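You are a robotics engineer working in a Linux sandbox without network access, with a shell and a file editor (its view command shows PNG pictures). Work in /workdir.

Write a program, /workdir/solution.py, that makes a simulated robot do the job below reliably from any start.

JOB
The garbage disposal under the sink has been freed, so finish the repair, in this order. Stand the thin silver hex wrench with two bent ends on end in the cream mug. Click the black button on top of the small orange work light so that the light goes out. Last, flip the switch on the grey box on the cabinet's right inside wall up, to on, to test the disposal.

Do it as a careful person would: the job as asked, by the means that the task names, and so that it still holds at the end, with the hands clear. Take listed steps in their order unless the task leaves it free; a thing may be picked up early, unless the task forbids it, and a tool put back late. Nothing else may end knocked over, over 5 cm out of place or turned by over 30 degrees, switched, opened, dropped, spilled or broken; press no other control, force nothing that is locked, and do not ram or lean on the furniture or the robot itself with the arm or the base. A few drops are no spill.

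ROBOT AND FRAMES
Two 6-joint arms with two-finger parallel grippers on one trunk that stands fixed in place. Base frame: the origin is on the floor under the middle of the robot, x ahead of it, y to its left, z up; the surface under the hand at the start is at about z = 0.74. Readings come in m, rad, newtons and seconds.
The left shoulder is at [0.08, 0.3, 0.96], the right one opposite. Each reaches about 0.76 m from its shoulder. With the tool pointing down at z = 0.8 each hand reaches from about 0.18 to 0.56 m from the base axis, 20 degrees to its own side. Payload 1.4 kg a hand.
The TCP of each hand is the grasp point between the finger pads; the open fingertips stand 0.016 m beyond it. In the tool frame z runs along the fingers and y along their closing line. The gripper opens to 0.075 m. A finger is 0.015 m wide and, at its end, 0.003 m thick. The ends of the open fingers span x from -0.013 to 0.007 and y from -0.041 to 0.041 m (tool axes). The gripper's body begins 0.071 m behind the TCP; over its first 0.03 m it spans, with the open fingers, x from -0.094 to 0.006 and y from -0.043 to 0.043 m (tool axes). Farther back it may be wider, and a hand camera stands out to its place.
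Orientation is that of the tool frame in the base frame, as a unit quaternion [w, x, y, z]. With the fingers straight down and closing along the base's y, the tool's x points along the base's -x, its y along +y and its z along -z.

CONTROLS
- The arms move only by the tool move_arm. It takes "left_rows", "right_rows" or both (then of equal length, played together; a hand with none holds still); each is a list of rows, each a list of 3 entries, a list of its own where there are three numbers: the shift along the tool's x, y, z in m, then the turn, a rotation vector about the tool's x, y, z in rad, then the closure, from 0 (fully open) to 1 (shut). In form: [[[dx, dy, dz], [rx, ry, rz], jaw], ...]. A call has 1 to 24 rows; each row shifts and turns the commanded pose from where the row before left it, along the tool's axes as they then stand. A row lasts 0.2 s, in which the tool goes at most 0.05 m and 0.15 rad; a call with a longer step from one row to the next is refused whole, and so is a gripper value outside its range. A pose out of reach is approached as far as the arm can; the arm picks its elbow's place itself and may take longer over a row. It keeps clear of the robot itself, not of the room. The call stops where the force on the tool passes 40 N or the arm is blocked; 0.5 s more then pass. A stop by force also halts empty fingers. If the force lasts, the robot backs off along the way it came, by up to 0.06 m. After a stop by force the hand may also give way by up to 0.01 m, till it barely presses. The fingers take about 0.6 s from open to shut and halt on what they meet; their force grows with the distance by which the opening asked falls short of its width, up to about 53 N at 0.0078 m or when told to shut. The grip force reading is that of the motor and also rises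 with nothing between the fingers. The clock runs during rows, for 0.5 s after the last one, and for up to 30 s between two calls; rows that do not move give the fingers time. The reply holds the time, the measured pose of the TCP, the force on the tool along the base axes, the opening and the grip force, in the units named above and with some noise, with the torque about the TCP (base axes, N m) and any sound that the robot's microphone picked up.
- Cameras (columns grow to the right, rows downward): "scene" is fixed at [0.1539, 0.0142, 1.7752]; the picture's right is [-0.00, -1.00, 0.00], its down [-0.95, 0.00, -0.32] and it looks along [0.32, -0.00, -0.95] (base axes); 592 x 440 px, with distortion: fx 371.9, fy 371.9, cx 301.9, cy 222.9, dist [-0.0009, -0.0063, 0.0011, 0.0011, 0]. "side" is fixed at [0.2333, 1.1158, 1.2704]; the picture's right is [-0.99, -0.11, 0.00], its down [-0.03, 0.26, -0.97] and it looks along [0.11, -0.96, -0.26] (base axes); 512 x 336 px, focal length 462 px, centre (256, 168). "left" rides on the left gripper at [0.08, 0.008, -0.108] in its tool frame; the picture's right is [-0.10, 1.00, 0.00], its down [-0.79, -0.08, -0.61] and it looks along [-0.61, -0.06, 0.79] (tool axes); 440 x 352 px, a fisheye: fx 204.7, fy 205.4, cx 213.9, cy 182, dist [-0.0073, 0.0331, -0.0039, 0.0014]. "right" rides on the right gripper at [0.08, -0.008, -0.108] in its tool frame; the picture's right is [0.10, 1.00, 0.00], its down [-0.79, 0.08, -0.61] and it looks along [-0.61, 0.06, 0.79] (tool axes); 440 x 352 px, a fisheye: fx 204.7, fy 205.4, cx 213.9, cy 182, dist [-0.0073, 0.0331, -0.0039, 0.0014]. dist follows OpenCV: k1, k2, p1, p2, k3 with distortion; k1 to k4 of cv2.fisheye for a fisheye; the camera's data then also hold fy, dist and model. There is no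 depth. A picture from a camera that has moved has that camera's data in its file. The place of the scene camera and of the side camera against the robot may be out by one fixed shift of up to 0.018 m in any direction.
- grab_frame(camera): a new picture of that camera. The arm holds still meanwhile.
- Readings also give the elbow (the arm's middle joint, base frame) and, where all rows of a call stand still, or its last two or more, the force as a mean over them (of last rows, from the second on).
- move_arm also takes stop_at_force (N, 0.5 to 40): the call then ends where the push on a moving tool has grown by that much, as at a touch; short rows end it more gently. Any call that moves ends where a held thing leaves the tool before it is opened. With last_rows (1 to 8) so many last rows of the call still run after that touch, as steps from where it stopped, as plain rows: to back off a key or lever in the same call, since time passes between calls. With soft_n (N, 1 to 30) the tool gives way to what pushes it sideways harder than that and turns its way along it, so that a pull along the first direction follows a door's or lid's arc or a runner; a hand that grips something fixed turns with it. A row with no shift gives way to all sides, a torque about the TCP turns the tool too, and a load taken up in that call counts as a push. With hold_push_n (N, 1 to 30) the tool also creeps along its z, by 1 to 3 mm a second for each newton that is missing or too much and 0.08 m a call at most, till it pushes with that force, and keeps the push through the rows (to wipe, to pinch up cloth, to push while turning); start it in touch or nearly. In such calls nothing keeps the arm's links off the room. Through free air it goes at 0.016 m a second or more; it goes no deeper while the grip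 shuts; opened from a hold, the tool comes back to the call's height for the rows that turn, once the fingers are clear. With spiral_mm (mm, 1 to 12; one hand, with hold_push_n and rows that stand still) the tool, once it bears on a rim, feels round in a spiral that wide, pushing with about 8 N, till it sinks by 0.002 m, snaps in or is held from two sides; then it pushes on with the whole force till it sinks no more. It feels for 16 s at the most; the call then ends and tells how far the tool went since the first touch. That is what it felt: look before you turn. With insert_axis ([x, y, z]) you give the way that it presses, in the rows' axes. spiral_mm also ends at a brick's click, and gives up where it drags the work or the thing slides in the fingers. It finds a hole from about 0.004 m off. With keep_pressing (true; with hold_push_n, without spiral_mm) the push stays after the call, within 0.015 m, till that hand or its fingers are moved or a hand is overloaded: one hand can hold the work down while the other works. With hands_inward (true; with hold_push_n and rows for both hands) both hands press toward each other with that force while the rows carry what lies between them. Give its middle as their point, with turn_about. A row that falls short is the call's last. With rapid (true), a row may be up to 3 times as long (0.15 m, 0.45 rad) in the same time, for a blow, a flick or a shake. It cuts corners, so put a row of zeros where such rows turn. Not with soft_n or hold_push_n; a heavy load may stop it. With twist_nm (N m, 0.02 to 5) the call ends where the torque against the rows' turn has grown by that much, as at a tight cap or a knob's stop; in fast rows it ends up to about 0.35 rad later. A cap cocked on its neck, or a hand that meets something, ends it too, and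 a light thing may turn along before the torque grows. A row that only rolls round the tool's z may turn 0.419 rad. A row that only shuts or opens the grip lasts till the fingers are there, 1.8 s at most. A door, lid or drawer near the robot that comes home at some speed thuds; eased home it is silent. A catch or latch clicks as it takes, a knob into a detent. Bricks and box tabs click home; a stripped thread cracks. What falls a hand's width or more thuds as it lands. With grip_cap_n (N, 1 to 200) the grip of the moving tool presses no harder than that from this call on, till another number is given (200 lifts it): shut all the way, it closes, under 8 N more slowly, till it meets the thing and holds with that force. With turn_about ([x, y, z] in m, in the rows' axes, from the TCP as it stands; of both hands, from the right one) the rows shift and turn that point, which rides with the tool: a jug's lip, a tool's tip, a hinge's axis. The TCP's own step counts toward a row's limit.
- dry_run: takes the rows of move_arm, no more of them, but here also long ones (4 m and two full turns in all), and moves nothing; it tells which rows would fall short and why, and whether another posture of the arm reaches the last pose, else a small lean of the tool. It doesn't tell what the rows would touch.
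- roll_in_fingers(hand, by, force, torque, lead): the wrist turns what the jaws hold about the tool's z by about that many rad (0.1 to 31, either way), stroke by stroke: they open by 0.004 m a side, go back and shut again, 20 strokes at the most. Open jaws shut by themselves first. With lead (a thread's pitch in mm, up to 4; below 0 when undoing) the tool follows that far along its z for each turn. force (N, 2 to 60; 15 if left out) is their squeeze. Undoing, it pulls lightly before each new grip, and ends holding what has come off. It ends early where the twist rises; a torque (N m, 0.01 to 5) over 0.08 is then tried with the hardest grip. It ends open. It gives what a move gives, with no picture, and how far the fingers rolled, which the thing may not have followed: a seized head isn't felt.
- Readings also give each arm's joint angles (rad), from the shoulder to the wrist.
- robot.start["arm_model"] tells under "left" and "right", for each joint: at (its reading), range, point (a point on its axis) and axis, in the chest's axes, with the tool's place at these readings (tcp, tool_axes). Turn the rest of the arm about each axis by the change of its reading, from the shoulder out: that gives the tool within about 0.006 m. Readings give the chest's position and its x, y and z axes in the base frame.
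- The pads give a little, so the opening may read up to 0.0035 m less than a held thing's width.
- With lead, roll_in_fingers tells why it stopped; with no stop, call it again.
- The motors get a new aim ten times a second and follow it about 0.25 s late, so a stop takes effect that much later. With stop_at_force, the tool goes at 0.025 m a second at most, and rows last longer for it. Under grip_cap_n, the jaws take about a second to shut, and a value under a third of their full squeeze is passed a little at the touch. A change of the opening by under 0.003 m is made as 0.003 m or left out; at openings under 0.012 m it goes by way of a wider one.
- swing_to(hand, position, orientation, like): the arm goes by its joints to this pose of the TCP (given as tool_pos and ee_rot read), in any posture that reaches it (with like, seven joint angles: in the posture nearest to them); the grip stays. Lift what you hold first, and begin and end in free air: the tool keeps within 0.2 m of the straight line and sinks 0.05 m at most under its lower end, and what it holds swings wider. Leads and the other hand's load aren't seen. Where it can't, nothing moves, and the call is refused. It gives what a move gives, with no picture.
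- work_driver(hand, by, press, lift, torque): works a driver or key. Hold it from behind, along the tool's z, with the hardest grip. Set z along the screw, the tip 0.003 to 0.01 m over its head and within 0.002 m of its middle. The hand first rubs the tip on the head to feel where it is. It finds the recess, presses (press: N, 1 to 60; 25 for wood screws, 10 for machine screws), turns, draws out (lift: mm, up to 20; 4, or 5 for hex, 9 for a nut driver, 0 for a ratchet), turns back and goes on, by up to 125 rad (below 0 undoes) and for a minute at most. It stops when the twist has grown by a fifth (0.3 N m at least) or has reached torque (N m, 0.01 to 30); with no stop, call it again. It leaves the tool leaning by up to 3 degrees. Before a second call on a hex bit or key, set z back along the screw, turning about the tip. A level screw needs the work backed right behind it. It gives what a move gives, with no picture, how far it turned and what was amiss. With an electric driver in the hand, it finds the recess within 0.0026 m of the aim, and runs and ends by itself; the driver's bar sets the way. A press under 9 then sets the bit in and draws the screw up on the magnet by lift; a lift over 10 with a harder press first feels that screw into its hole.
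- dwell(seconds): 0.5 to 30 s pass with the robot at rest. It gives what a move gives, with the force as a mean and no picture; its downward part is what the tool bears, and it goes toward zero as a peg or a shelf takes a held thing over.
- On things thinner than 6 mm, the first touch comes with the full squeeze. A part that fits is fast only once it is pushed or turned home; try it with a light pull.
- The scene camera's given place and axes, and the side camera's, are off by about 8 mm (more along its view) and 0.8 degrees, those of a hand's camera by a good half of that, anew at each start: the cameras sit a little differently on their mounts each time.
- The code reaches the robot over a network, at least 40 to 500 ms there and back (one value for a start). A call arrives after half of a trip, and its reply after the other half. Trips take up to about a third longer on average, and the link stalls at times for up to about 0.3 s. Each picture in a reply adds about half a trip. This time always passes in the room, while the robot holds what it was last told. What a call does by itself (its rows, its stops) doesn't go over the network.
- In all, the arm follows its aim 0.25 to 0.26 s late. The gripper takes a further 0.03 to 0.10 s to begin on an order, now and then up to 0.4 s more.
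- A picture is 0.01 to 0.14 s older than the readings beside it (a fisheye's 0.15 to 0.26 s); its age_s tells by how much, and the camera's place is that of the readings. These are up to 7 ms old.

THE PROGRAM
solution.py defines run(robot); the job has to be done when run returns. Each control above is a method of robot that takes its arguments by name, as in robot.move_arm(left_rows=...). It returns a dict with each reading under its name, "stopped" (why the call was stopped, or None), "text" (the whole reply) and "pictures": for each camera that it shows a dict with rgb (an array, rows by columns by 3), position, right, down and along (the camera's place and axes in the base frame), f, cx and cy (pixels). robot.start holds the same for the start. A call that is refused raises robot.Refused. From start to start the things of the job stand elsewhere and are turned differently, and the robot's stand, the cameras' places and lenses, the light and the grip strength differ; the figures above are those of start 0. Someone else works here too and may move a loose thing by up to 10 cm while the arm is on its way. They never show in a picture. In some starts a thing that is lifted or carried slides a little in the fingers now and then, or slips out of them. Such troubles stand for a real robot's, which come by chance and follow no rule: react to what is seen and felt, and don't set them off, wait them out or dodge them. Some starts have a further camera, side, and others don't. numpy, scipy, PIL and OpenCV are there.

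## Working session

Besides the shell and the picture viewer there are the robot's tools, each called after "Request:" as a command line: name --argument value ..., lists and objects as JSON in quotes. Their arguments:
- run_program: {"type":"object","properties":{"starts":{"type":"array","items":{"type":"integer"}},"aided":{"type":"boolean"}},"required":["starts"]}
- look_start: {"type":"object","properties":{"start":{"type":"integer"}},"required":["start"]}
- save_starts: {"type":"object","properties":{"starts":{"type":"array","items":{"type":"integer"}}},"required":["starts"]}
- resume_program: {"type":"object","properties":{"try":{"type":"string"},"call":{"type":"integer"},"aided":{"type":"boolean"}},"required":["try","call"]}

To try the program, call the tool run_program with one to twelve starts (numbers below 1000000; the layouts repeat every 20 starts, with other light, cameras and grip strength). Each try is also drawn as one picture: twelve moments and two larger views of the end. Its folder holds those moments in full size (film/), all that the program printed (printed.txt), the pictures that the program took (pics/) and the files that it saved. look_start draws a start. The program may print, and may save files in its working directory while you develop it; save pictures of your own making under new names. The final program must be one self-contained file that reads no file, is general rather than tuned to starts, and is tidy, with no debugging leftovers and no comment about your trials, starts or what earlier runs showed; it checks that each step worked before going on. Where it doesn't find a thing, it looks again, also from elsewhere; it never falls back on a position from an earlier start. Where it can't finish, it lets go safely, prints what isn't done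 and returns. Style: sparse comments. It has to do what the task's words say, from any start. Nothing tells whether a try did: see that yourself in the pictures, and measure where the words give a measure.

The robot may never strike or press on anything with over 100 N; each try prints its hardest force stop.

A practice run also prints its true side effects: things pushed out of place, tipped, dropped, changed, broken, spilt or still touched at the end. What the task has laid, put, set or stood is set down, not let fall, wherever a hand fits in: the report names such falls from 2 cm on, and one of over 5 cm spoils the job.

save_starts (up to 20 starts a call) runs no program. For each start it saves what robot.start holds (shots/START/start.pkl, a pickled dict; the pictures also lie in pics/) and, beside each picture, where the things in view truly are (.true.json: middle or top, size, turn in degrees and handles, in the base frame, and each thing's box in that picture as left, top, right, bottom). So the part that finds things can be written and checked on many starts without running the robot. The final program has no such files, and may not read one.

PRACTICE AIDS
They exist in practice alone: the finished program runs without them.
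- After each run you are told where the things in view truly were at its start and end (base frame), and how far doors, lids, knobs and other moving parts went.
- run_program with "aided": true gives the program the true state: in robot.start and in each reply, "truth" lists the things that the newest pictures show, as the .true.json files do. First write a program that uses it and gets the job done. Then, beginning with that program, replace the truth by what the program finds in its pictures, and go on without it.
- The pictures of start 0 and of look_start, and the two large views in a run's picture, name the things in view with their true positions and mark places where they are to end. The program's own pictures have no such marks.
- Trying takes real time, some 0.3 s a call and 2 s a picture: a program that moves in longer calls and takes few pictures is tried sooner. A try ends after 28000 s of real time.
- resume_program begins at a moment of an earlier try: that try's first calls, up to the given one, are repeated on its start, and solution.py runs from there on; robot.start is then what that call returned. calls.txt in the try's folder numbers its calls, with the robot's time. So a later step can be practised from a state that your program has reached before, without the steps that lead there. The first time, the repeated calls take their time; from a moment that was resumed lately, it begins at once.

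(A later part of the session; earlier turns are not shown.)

View /workdir/pics/m0.png

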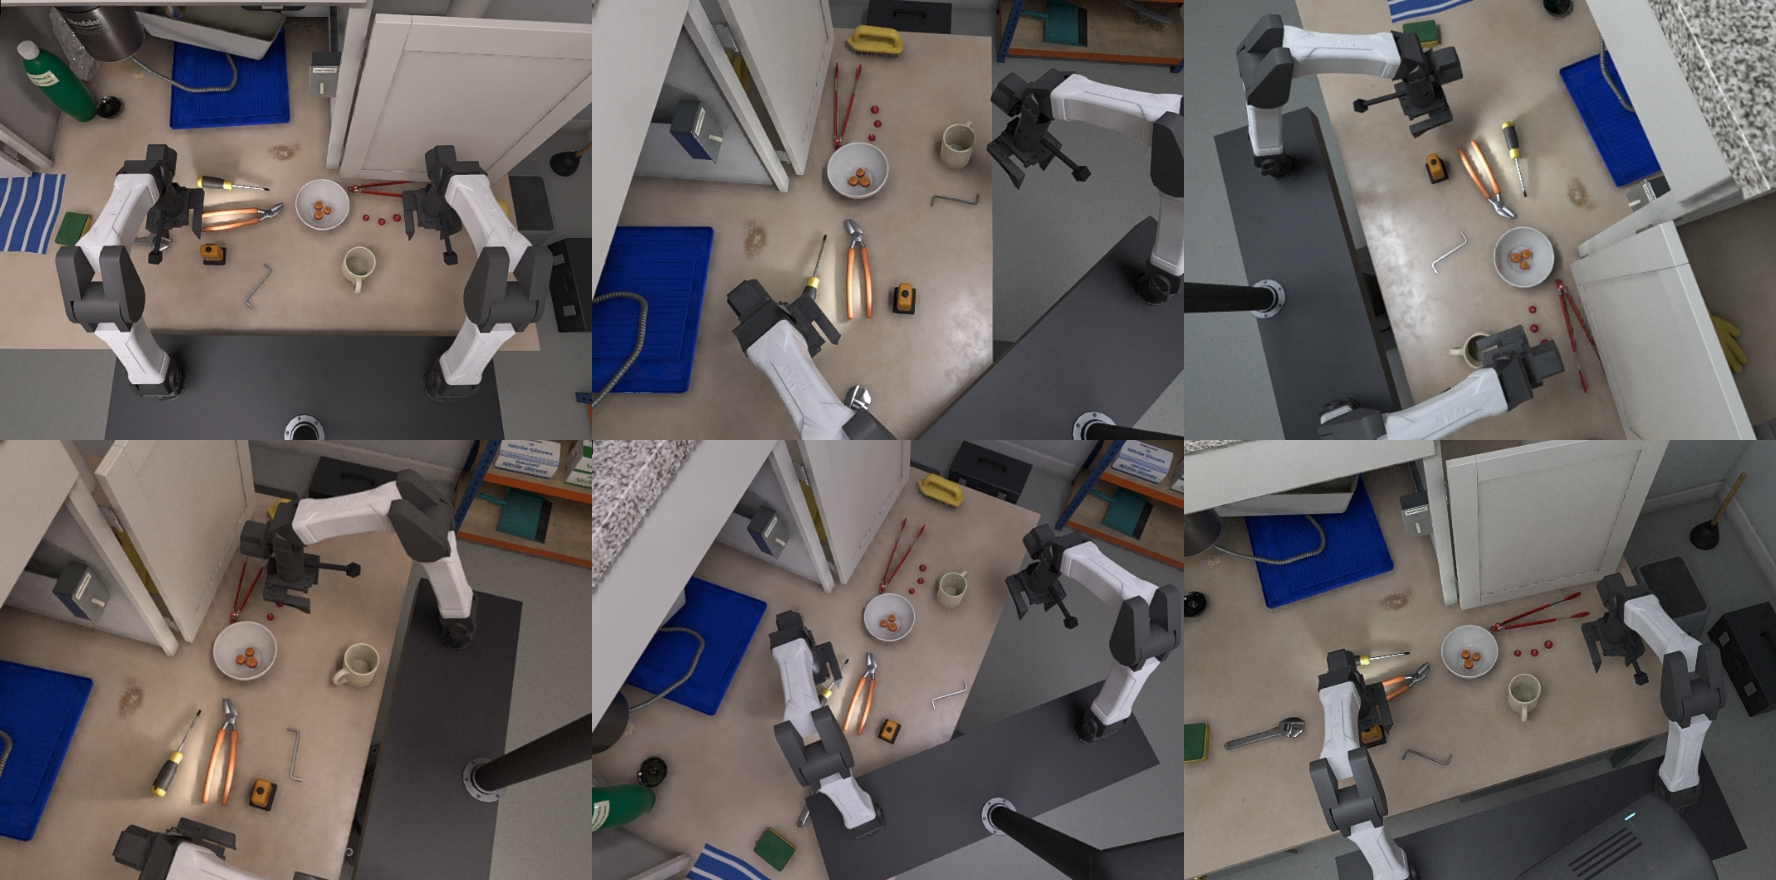

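View /workdir/pics/m1.png

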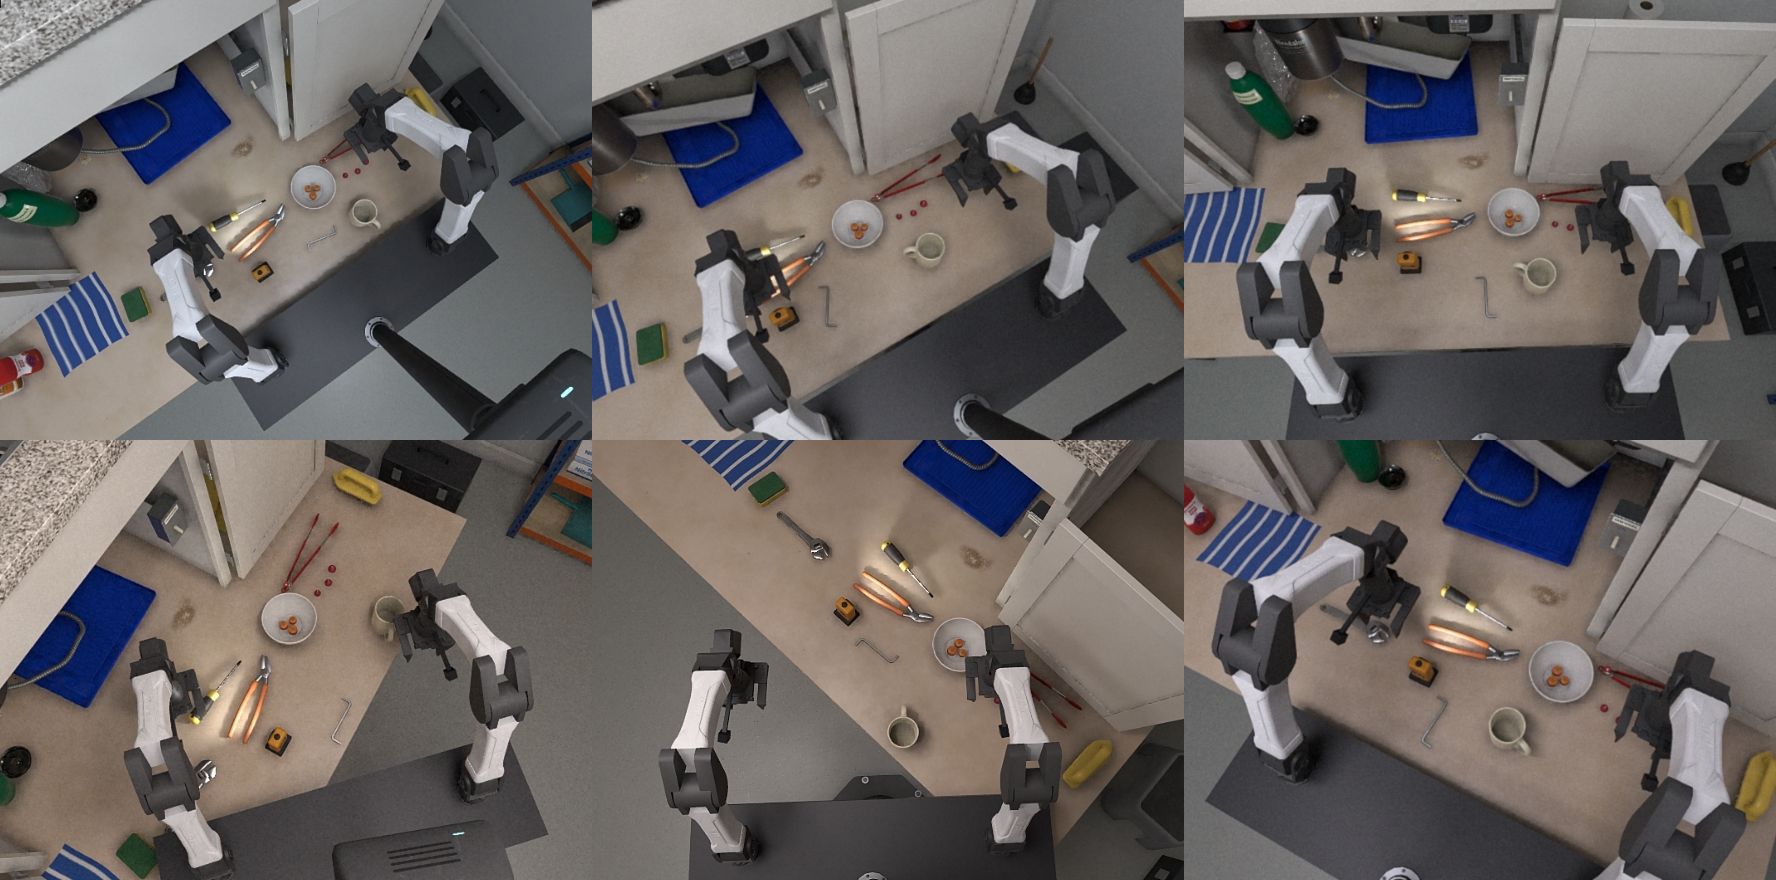

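View /workdir/pics/m2.png

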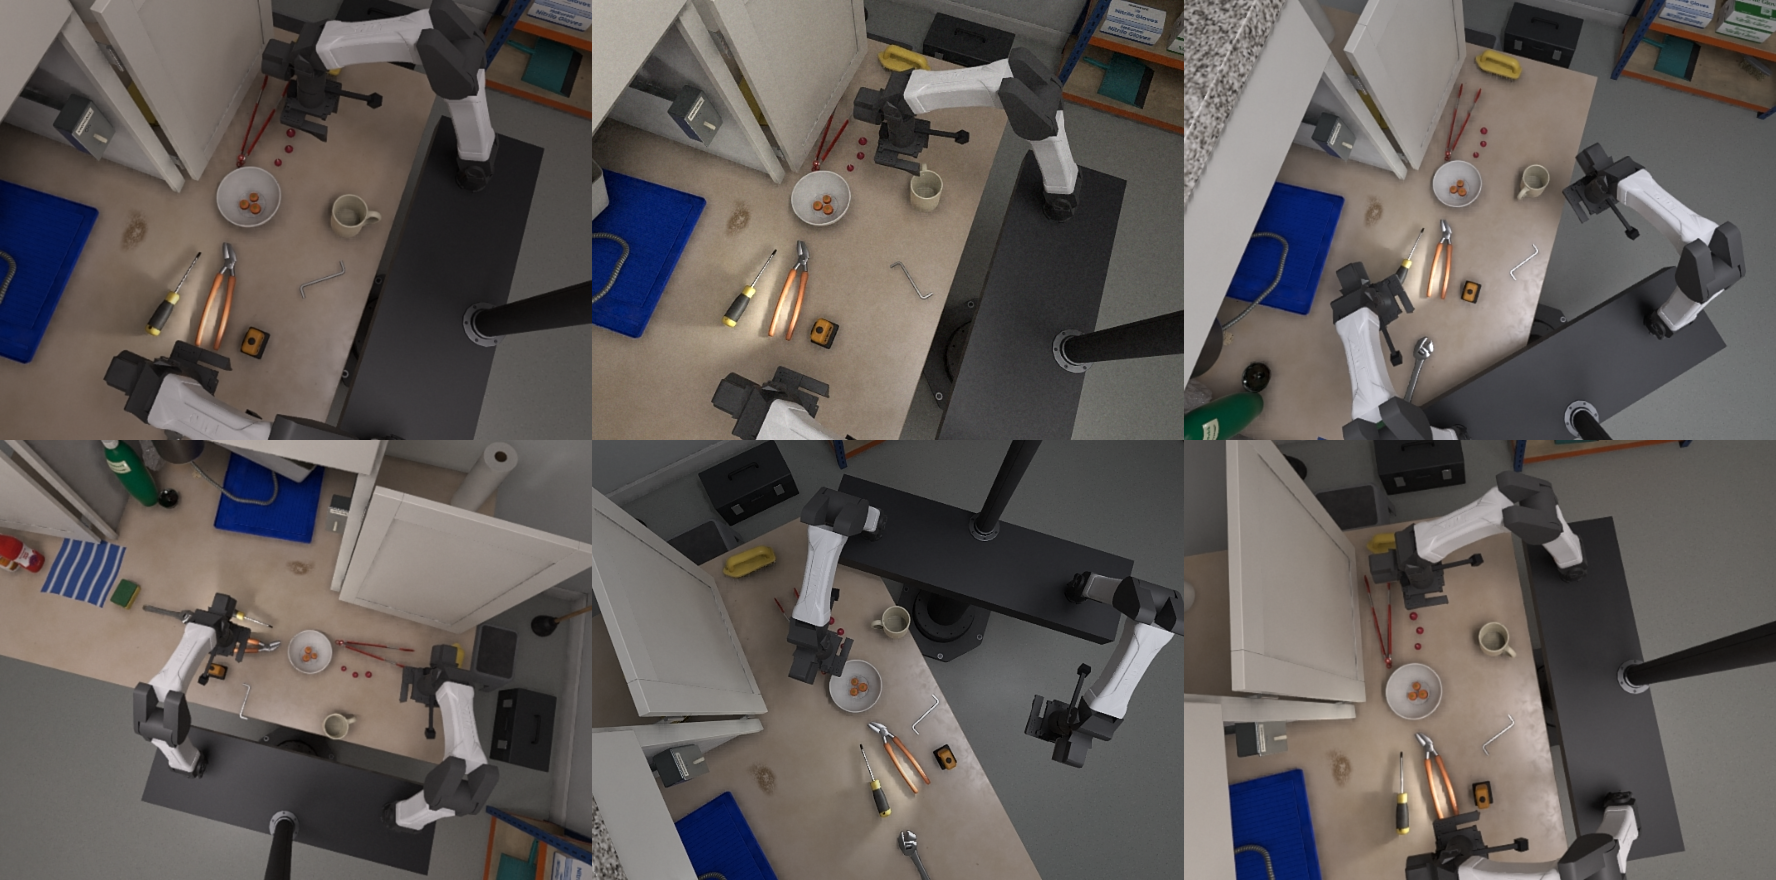

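View /workdir/pics/m3.png

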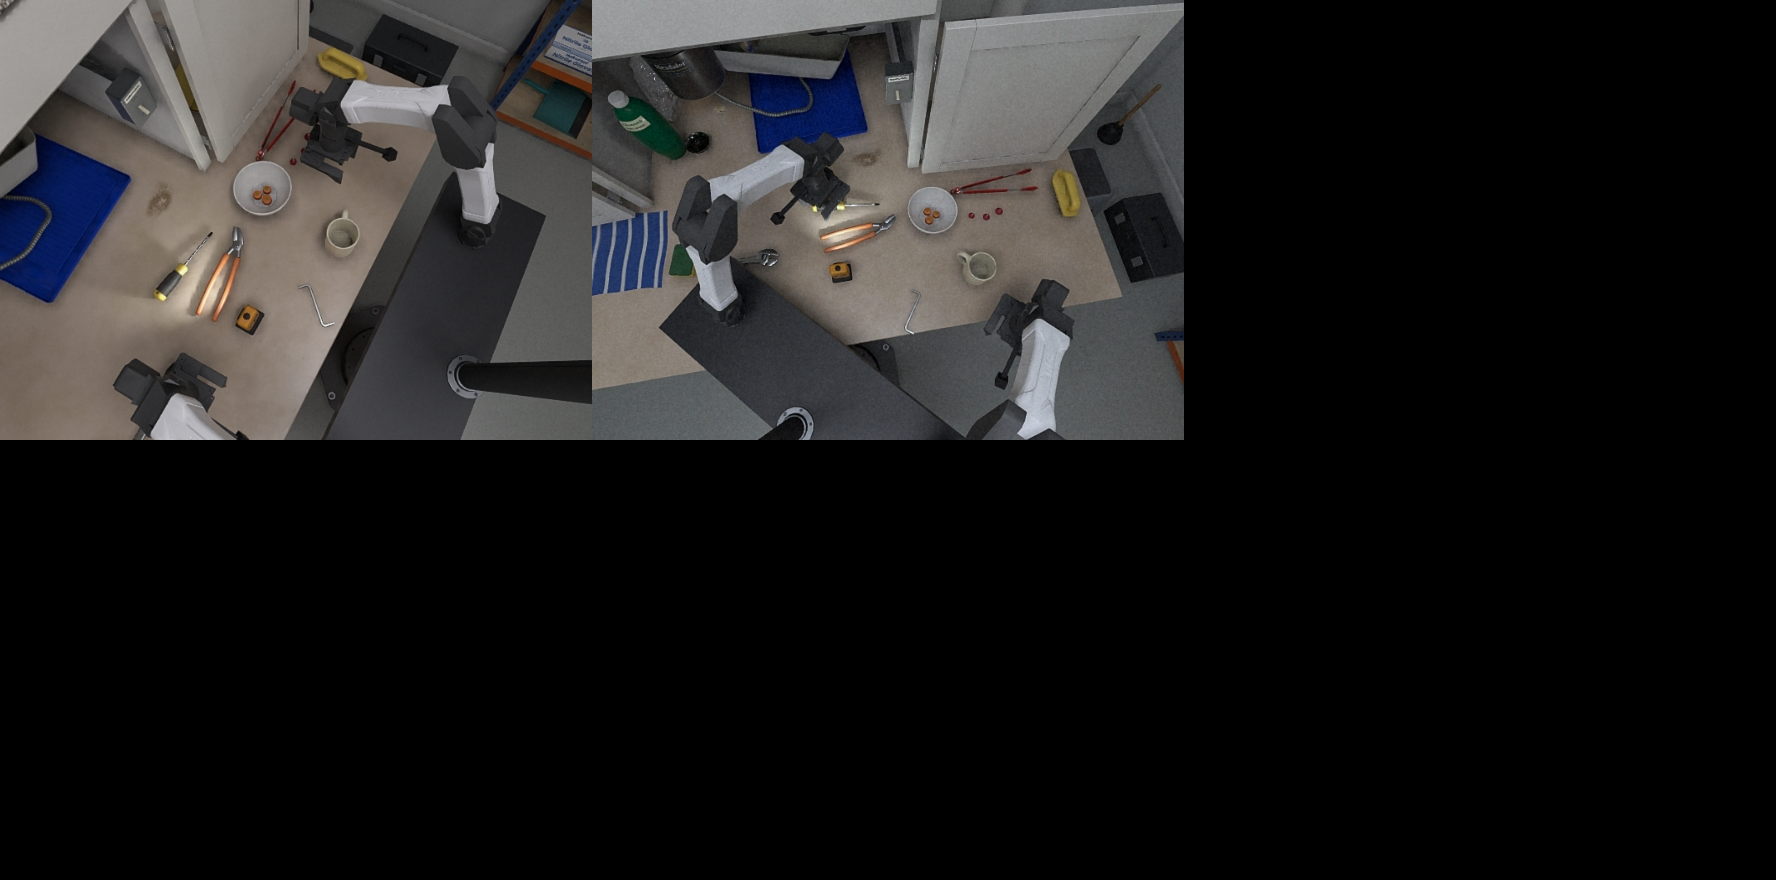

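```bash
cd /workdir; python3 -c "
from PIL import Image
W=Image.new('RGB',(512*3,336*3))
for k,i in enumerate([0,1,2,4,10,16,13,15,19]):
    W.paste(Image.open(f'shots/{i}/pics/000_side.png'),((k%3)*512,(k//3)*336))
W.save('pics/s.png')
W=Image.new('RGB',(440*4,352*2))
for k,i in enumerate([0,2,10,15]):
    W.paste(Image.open(f'shots/{i}/pics/000_left.png'),(k*440,0))
    W.paste(Image.open(f'shots/{i}/pics/000_right.png'),(k*440,352))
W.save('pics/h.png')
"
```

```text
(no output)
```

View /workdir/pics/s.png

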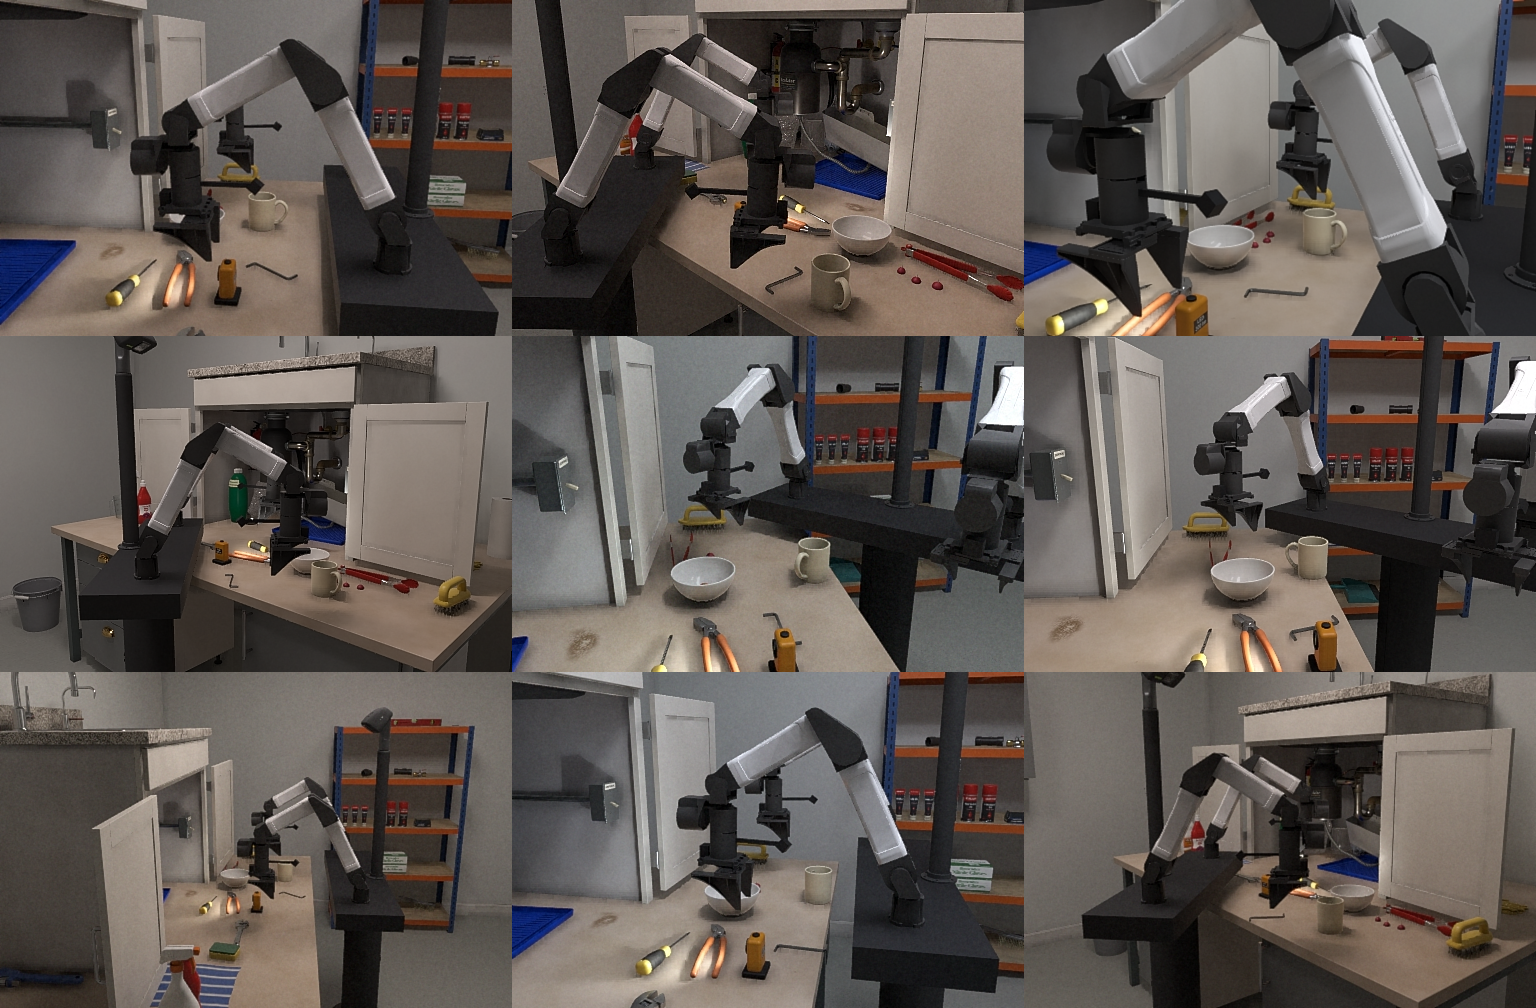

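View /workdir/pics/h.png

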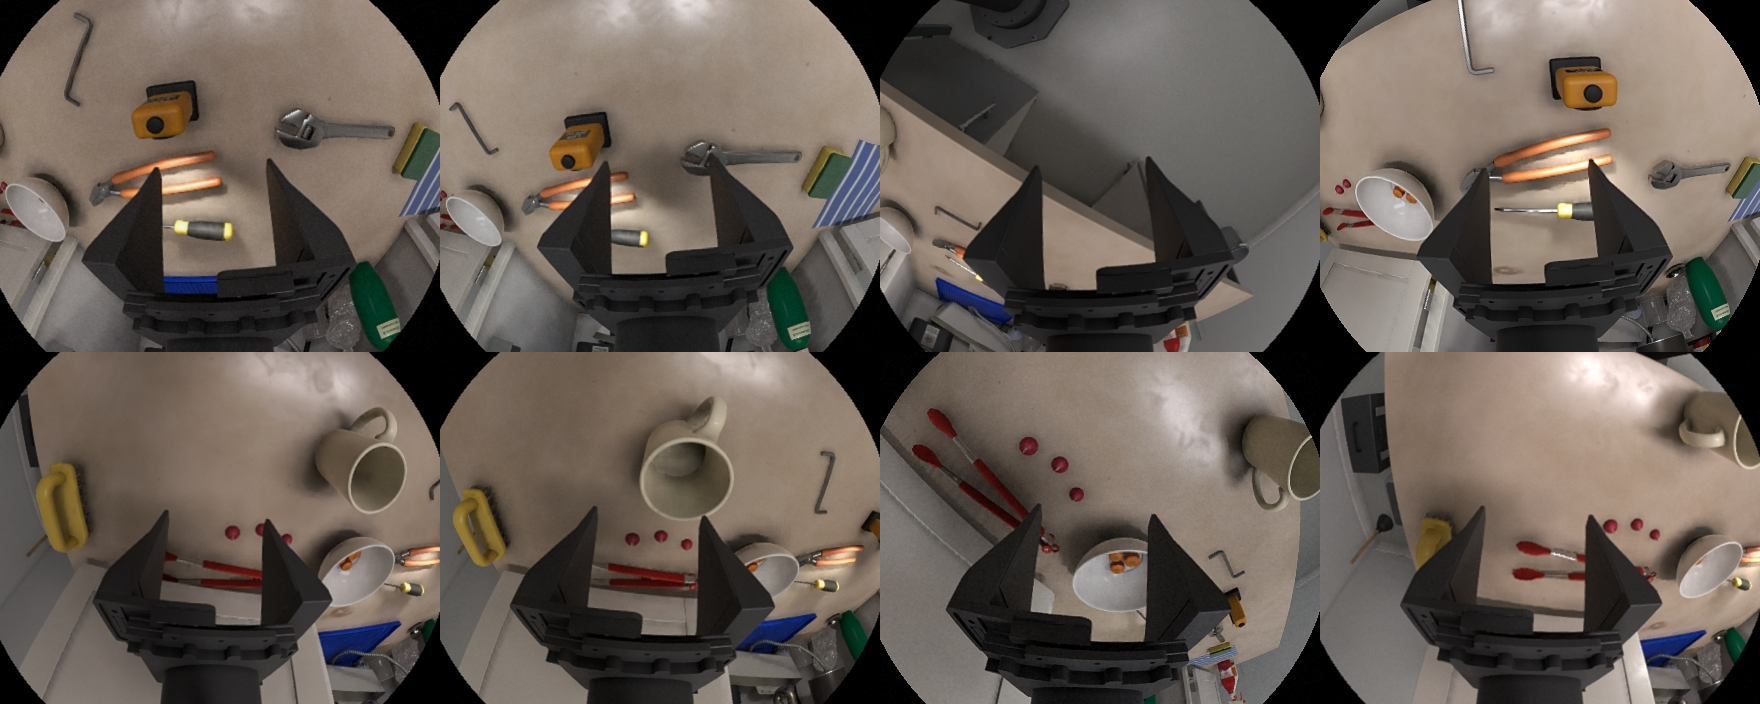

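```bash
cd /workdir; cat > k0.py <<'E'
import pickle, numpy as np
from scipy.spatial.transform import Rotation as Ro
np.set_printoptions(precision=4,suppress=True)
def fk(m,q):
    R=np.eye(3);t=np.zeros(3);P=[];A=[]
    for i in range(7):
        a=np.array(m['axis'][i]);p=np.array(m['point'][i])
        P.append(R@p+t);A.append(R@a)
        if not a.any(): continue
        Ri=Ro.from_rotvec(a/np.linalg.norm(a)*(q[i]-m['at'][i])).as_matrix()
        t=R@(p-Ri@p)+t;R=R@Ri
    return R@np.array(m['tcp'])+t,R@np.array(m['tool_axes']).T,np.array(P),np.array(A)
for i in [0,1,16]:
  s=pickle.load(open(f'shots/{i}/start.pkl','rb'))
  for h in ['left','right']:
    m=s['arm_model'][h]
    p,R,P,A=fk(m,[0,0,0,np.pi/2,0,np.pi/2,0])
    print(h,p,R.ravel());
    if i==0: print(np.c_[P,A])
E
python3 k0.py
python3 -c "
from PIL import Image
W=Image.new('RGB',(1600,800))
def c(i,cam,x,y,r,k):
    W.paste(Image.open(f'shots/{i}/pics/000_{cam}.png').crop((x-r,y-r,x+r,y+r)).resize((400,400),Image.BICUBIC),((k%4)*400,(k//4)*400))
c(0,'side',105,130,40,0);c(10,'side',45,145,40,1);c(0,'scene',322,75,40,2);c(12,'scene',85,125,40,3)
c(0,'left',165,110,45,4);c(0,'left',80,60,60,5);c(2,'right',250,105,70,6);c(0,'side',228,280,40,7)
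W.save('pics/z.png')"
```

```text
left [0.5652 0.3    0.28  ] [ 0.0001 -0.      1.     -0.      1.      0.     -1.     -0.0001  0.0001]
[[ 0.06    0.3    -0.0409  0.      0.     -1.    ]
 [ 0.08    0.3     0.      0.      1.      0.    ]
 [ 0.08    0.3     0.      0.      0.      0.    ]
 [ 0.08    0.3     0.264   0.      1.     -0.    ]
 [ 0.325   0.3     0.324   0.      1.     -0.    ]
 [ 0.399   0.3     0.3635 -0.0002  0.      1.    ]
 [ 0.4343  0.3     0.324  -1.     -0.     -0.0001]]
right [ 0.5653 -0.3     0.2799] [-0.0001 -0.0001  1.      0.      1.      0.0001 -1.      0.     -0.0001]
[[ 0.06   -0.3    -0.0409  0.      0.      1.    ]
 [ 0.08   -0.3     0.     -0.0001  1.      0.    ]
 [ 0.08   -0.3     0.      0.      0.      0.    ]
 [ 0.08   -0.3     0.264  -0.0001  1.      0.    ]
 [ 0.325  -0.2999  0.324  -0.0001  1.      0.    ]
 [ 0.3991 -0.2999  0.3635 -0.     -0.     -1.    ]
 [ 0.4343 -0.3     0.3239  1.      0.0001 -0.0001]]
left [0.5654 0.2999 0.2799] [-0.0001  0.0002  1.     -0.      1.     -0.0002 -1.     -0.     -0.    ]
right [ 0.5653 -0.3     0.2799] [-0.0001 -0.0001  1.     -0.      1.      0.     -1.     -0.0001 -0.    ]
left [0.5653 0.3001 0.28  ] [-0.0001 -0.      1.      0.      1.0001  0.     -1.      0.0001 -0.0001]
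right [ 0.5652 -0.3     0.2801] [-0. -0.  1.  0.  1.  0. -1.  0.  0.]
```

View /workdir/pics/z.png

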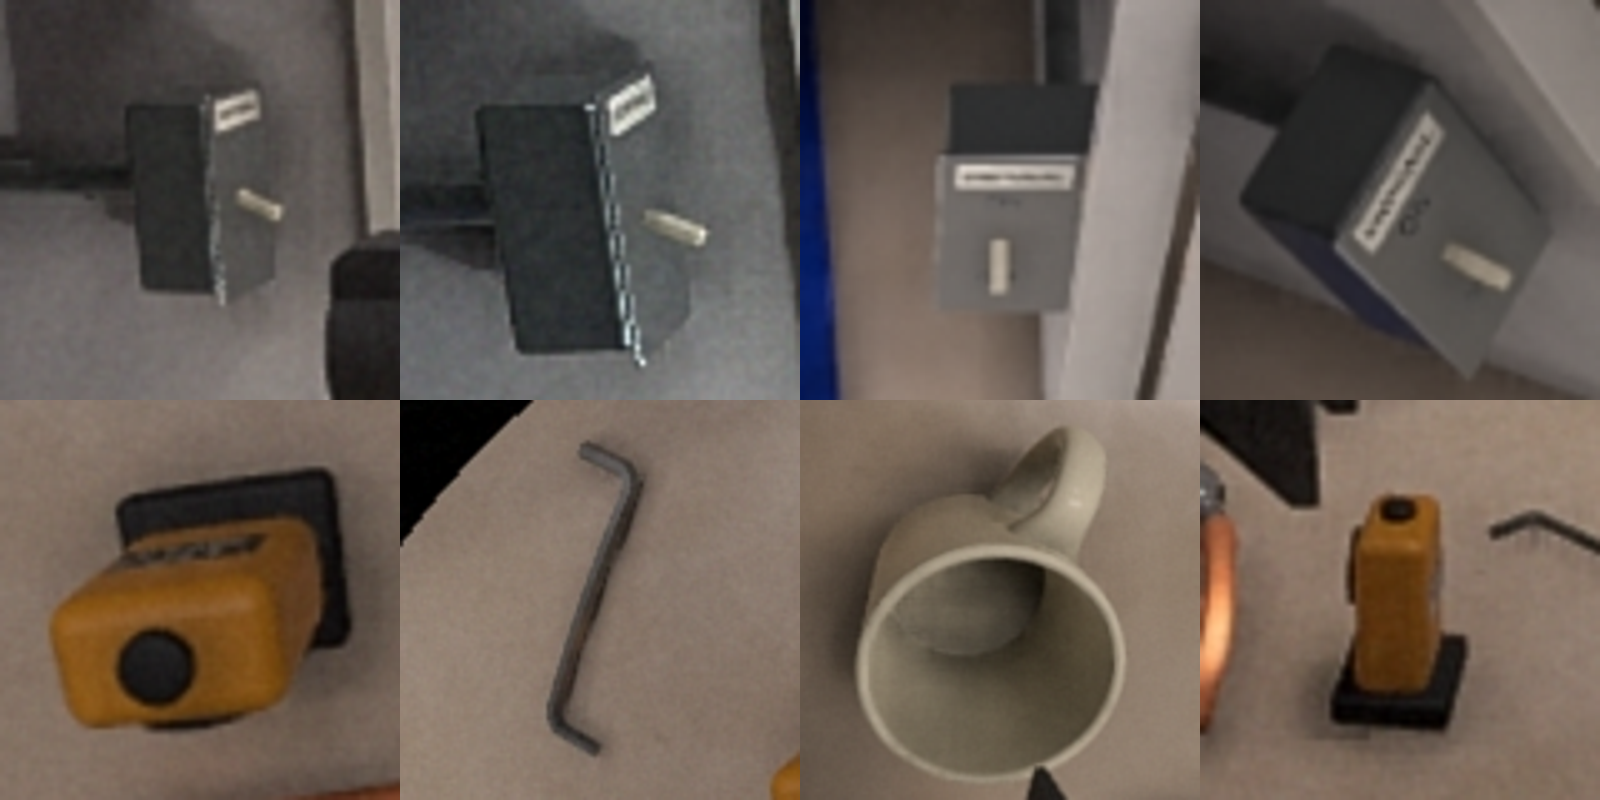

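```bash
mkdir -p /workdir/dev && cd /workdir/dev && cat > kin.py <<'E'
import numpy as np
from scipy.spatial.transform import Rotation as Ro
SIDE={'left':1.0,'right':-1.0}
LO=np.array([-2.58,-1.535,0.035,-1.535,-1.535,-2.059]);HI=np.array([2.58,2.059,3.054,1.535,1.535,2.059])
L1,L2,BEND=0.264,np.hypot(0.245,0.06),np.arctan2(0.06,0.245)
L3=0.074; WR=np.array([-0.044,0,-0.1663])
def rx(a): c,s=np.cos(a),np.sin(a);return np.array([[1,0,0],[0,c,-s],[0,s,c]])
def ry(a): c,s=np.cos(a),np.sin(a);return np.array([[c,0,s],[0,1,0],[-s,0,c]])
def rz(a): c,s=np.cos(a),np.sin(a);return np.array([[c,-s,0],[s,c,0],[0,0,1]])
T0=ry(np.pi/2)
def joints(hand,a):
    s=SIDE[hand]
    return np.array([-s*a[0],a[1],a[3],a[4],s*(a[5]-np.pi/2),-s*a[6]])
def fk(hand,q,links=False):
    B=rz(q[0]);sh=np.array([0.06,0.3*SIDE[hand],0.96])+B@[0.02,0,0]
    el=sh+B@ry(q[1])@[0,0,L1]
    F=B@ry(q[1]+q[2]-np.pi/2);j4=el+F@[0.245,0,0.06]
    G=F@ry(q[3]);w=j4+G@[L3,0,0]
    R=G@rz(q[4])@rx(q[5])@T0
    p=w-R@WR
    return (p,R,np.array([sh,el,j4,w])) if links else (p,R)
def ik(hand,p,R):
    w=p+R@WR-[0.06,0.3*SIDE[hand],0.96]
    q0=np.arctan2(w[1],w[0]);B=rz(-q0);w=B@w-[0.02,0,0];M=B@R@T0.T
    q4=np.arcsin(np.clip(M[1,0],-1,1));pitch=np.arctan2(-M[2,0],M[0,0])
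    N=(ry(pitch)@rz(q4)).T@M;q5=np.arctan2(N[2,1],N[1,1])
    r,z=w[0]-L3*np.cos(pitch),w[2]+L3*np.sin(pitch)
    c=(r*r+z*z-L1*L1-L2*L2)/(2*L1*L2)
    if abs(c)>1: return None
    b=np.arccos(c);q1=np.arctan2(r,z)-np.arctan2(L2*np.sin(b),L1+L2*np.cos(b))
    q2=b+BEND;q3=(pitch-(q1+q2-np.pi/2)+np.pi)%(2*np.pi)-np.pi
    return np.array([q0,q1,q2,q3,q4,q5])
def quat2R(q): return Ro.from_quat([q[1],q[2],q[3],q[0]]).as_matrix()
def R2quat(R): x,y,z,w=Ro.from_matrix(R).as_quat();return [w,x,y,z]
E
python3 -c "
from kin import *
import pickle
np.set_printoptions(precision=4,suppress=True)
for i in (0,1,16):
 s=pickle.load(open(f'../shots/{i}/start.pkl','rb'))
 for h in SIDE:
  q=joints(h,s[h+'_joint angles']);p,R=fk(h,q);print(p,s[h+'_tool_pos'],Ro.from_matrix(R.T@quat2R(s[h+'_ee_rot'])).as_rotvec(),ik(h,p,R)-q)
"
cat > probe1.py <<'E'
import pickle
np.set_printoptions(precision=4,suppress=True)
def run(robot):
    log=[]
    def show(tag,r,h='right'):
        print(tag,r['clock'],r[h+'_tool_pos'],r[h+'_ee_rot'],r[h+'_wrist_force'],r[h+'_opening'],r[h+'_gripper_force'],r['stopped'],list(r.get('pictures',{})))
    show('start',robot.start)
    Z=[[0,0,0],[0,0,0],0]
    r=robot.move_arm(right_rows=[Z]);print(r['text']);show('z',r)
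    for k in range(3): show('z',robot.move_arm(right_rows=[Z]))
    show('up',robot.move_arm(right_rows=[[[0,0,-0.03],[0,0,0],0]]*2))
    for k in range(3): show('z',robot.move_arm(right_rows=[Z]))
    show('down',robot.move_arm(right_rows=[[[0,0,0.03],[0,0,0],0]]*2))
    for k in range(2): show('z',robot.move_arm(right_rows=[Z]))
    for k in range(8): show('y2',robot.move_arm(right_rows=[[[0,0.002,0],[0,0,0],0]]))
    for k in range(8): show('y-2',robot.move_arm(right_rows=[[[0,-0.002,0],[0,0,0],0]]))
    for k in range(8): show('z-2',robot.move_arm(right_rows=[[[0,0,-0.002],[0,0,0],0]]))
    for k in range(8): show('z+2',robot.move_arm(right_rows=[[[0,0,0.002],[0,0,0],0]]))
    show('shut',robot.move_arm(right_rows=[[[0,0,0],[0,0,0],1]]))
    r=robot.grab_frame(camera='right');print(r['text'],r.keys())
    r=robot.dry_run(right_rows=[[[-0.5,0,0],[0,0,0],1]]);print(r['text'],r.keys())
    r=robot.swing_to(hand='right',position=[0.35,-0.3,0.95],orientation=[0,0,1,0]);print(r['text']);show('swing',r)
    for k in range(2): show('z',robot.move_arm(right_rows=[[[0,0,0],[0,0,0],1]]))
    show('dn',robot.move_arm(right_rows=[[[0,0,0.04],[0,0,0],1]]*4))
    r=robot.move_arm(right_rows=[[[0,0,0.01],[0,0,0],1]]*6,stop_at_force=6);print(r['text']);show('touch',r)
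    for k in range(2): show('z',robot.move_arm(right_rows=[[[0,0,0],[0,0,0],1]]))
    for k in range(5): show('z+3',robot.move_arm(right_rows=[[[0,0,0.003],[0,0,0],1]]))
    r=robot.grab_frame(camera='right');r=robot.grab_frame(camera='side')
    show('up',robot.move_arm(right_rows=[[[0,0,-0.04],[0,0,0],1]]*3))
E
cat kin.py probe1.py > ../solution.py
```

```text
[0.3978 0.3008 0.8852] [0.398, 0.3005, 0.8855] [ 0.0012 -0.0024 -0.    ] [ 0. -0.  0.  0.  0.  0.]
[ 0.3975 -0.2994  0.8843] [0.3977, -0.2994, 0.8847] [ 0.0008 -0.0024 -0.001 ] [ 0. -0.  0. -0.  0.  0.]
[0.3974 0.2991 0.885 ] [0.3968, 0.299, 0.8849] [ 0.0012  0.0026 -0.001 ] [0. 0. 0. 0. 0. 0.]
[ 0.3988 -0.2974  0.8749] [0.3989, -0.2977, 0.8748] [-0.0012  0.0016  0.    ] [-0. -0.  0.  0.  0. -0.]
[0.3942 0.2977 0.8869] [0.3944, 0.2977, 0.8873] [ 0.0012 -0.0024  0.002 ] [-0.  0.  0. -0. -0. -0.]
[ 0.3973 -0.3001  0.8844] [0.3973, -0.2995, 0.8842] [ 0.0008  0.0006 -0.    ] [0. 0. 0. 0. 0. 0.]
```

Request:
run_program --starts '[0]' --aided true

```text
start 0: the program ran to its end; ended at 49 s after 61 calls; force stops 0; side effects: none; picture: runs/002_start0/film.png
truly, at the start (base frame, m): offset hex wrench middle [0.297, 0.125, 0.743], turned -40.0 degrees; mug middle [0.327, -0.141, 0.787], turned 176.0 degrees; work light button middle [0.378, 0.25, 0.825], slid to -0.0 (shut 0.0, open 0.003); disposal switch middle [0.717, -0.039, 1.034], turned to -25.0 degrees (shut -25.0, open 25.0); work light middle [0.378, 0.25, 0.781], turned -90.0 degrees; radish end middle [0.495, -0.27, 0.751], turned 25.0 degrees; radish end middle [0.483, -0.225, 0.75], turned -5.0 degrees; water pump pliers middle [0.493, 0.179, 0.748], turned -82.0 degrees; radish end middle [0.495, -0.18, 0.751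], turned -35.0 degrees; adjustable spanner middle [0.42, 0.48, 0.748], turned -90.0 degrees; tongs middle [0.595, -0.276, 0.755], turned -90.0 degrees; flat screwdriver middle [0.593, 0.21, 0.755], turned -96.0 degrees; right cabinet door middle [0.607, -0.328, 1.047], turned to 177.0 degrees (shut 0.0, open 178.0); scrubbing brush middle [0.472, -0.54, 0.782], turned -5.0 degrees; carrot end middle [0.513, -0.067, 0.755], turned -90.0 degrees; scrap bowl middle [0.513, -0.05, 0.774], turned -90.0 degrees
truly, at the end (base frame, m): offset hex wrench middle [0.297, 0.125, 0.743], turned -40.0 degrees; mug middle [0.327, -0.141, 0.787], turned 176.0 degrees; work light button middle [0.378, 0.25, 0.825], slid to -0.0 (shut 0.0, open 0.003); disposal switch middle [0.717, -0.039, 1.034], turned to -25.0 degrees (shut -25.0, open 25.0); work light middle [0.378, 0.25, 0.781], turned -90.0 degrees; radish end middle [0.495, -0.27, 0.751], turned 25.0 degrees; radish end middle [0.483, -0.225, 0.75], turned -5.0 degrees; water pump pliers middle [0.493, 0.179, 0.748], turned -82.0 degrees; adjustable spanner middle [0.42, 0.48, 0.748], turned -90.0 degrees; radish end middle [0.495, -0.18, 0.751], turned -35.0 degrees; flat screwdriver middle [0.593, 0.21, 0.755], turned -96.0 degrees; tongs middle [0.595, -0.276, 0.755], turned -90.0 degrees; scrubbing brush middle [0.472, -0.54, 0.782], turned -5.0 degrees; carrot end middle [0.513, -0.067, 0.755], turned -90.0 degrees; scrap bowl middle [0.513, -0.05, 0.774], turned -90.0 degrees; carrot end middle [0.498, -0.041, 0.755], turned -10.0 degrees
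truly, parts that move: work light button slides from 0 (shut) to 3 (open) mm: -0 at the start, -0 to -0 on the way, -0 at the end; disposal switch turns from -25 (shut) to 25 (open) degrees: -25 at the start, -25 to -25 on the way, -25 at the end; right cabinet door turns from 0 (shut) to 178 (open) degrees: 177 at the start, 177 to 177 on the way, 177 at the end
.002]
right_elbow: [0.144, -0.3001, 1.216]
chest position: [0.0, -0.0, 0.9599]
chest axes: [[1.0, 0.0, 0.0], [0.0, 1.0, 0.0], [0.0, 0.0, 1.0]]
swing 36.2 [0.3534, -0.299, 0.951] [0.004, -0.002, 1.0, 0.002] [2.9, -0.2, 0.3] 0.0 36.5 None []
z 37.0 [0.3533, -0.2988, 0.951] [0.004, -0.002, 1.0, 0.002] [2.4, 0.9, 1.4] 0.0 37.1 None []
z 37.8 [0.3533, -0.2988, 0.9509] [0.004, -0.002, 1.0, 0.002] [1.8, -0.1, 1.8] 0.0 37.0 None []
dn 39.2 [0.3531, -0.2985, 0.794] [0.006, -0.003, 1.0, 0.002] [1.5, -0.1, 1.4] 0.0 36.5 None []
clock: 41.8
left_tool_pos: [0.398, 0.3006, 0.8855]
left_ee_rot: [0.003, 0.0, 1.0, -0.004]
left_wrist_force: [0.5, -0.3, -0.4]
left_ft_torque: [0.02, 0.02, 0.0]
left_opening: 0.075
left_gripper_force: 0.0
left_joint angles: [-0.005, 0.466, 0.0, 1.627, 1.045, 1.564, -0.005]
left_elbow: [0.1981, 0.3009, 1.1959]
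right_tool_pos: [0.3528, -0.2985, 0.7551]
right_ee_rot: [0.004, -0.003, 1.0, 0.003]
right_wrist_force: [-0.1, -0.4, -0.1]
right_ft_torque: [-0.03, 0.03, -0.04]
right_opening: 0.0
right_gripper_force: 37.2
right_joint angles: [0.003, 0.576, 0.0, 2.061, 0.496, 1.566, -0.002]
right_elbow: [0.224, -0.3, 1.1809]
right joints allow a turn about the tool's z of: [2.094, -2.094]
chest position: [0.0, -0.0, 0.9599]
chest axes: [[1.0, 0.0, 0.0], [0.0, 1.0, 0.0], [0.0, 0.0, 1.0]]
stopped in row 5 (right hand): the force on the tool changed by as much as was asked; the commanded pose now lies on the row's line, as far along as the tool got
touch 41.8 [0.3528, -0.2985, 0.7551] [0.004, -0.003, 1.0, 0.003] [-0.1, -0.4, -0.1] 0.0 37.2 stopped in row 5 (right hand): the force on the tool changed by as much as was asked; the commanded pose now lies on the row's line, as far along as the tool got []
z 42.6 [0.3528, -0.2985, 0.7551] [0.004, -0.003, 1.0, 0.003] [-0.2, 0.3, -0.5] 0.0 37.0 None []
z 43.5 [0.3528, -0.2985, 0.755] [0.004, -0.003, 1.0, 0.003] [0.4, 0.5, 0.5] 0.0 37.2 None []
z+3 44.2 [0.3533, -0.2986, 0.7549] [0.005, -0.003, 1.0, 0.003] [-0.1, 0.1, 2.7] 0.0 37.7 None []
z+3 45.0 [0.3533, -0.2986, 0.7546] [0.005, -0.003, 1.0, 0.003] [-1.5, 0.6, 3.9] 0.0 36.8 None []
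z+3 45.8 [0.3533, -0.2986, 0.7544] [0.005, -0.003, 1.0, 0.003] [-2.5, 0.3, 6.1] 0.0 36.8 None []
z+3 46.5 [0.3532, -0.2988, 0.7541] [0.005, -0.003, 1.0, 0.003] [-2.7, 0.3, 9.0] 0.0 36.7 None []
z+3 47.3 [0.3532, -0.2989, 0.7539] [0.005, -0.003, 1.0, 0.003] [-3.6, 0.1, 10.9] 0.0 36.9 None []
up 48.7 [0.3484, -0.2986, 0.855] [-0.001, -0.003, 1.0, 0.003] [-0.6, -0.5, -1.6] 0.0 37.0 None []
```

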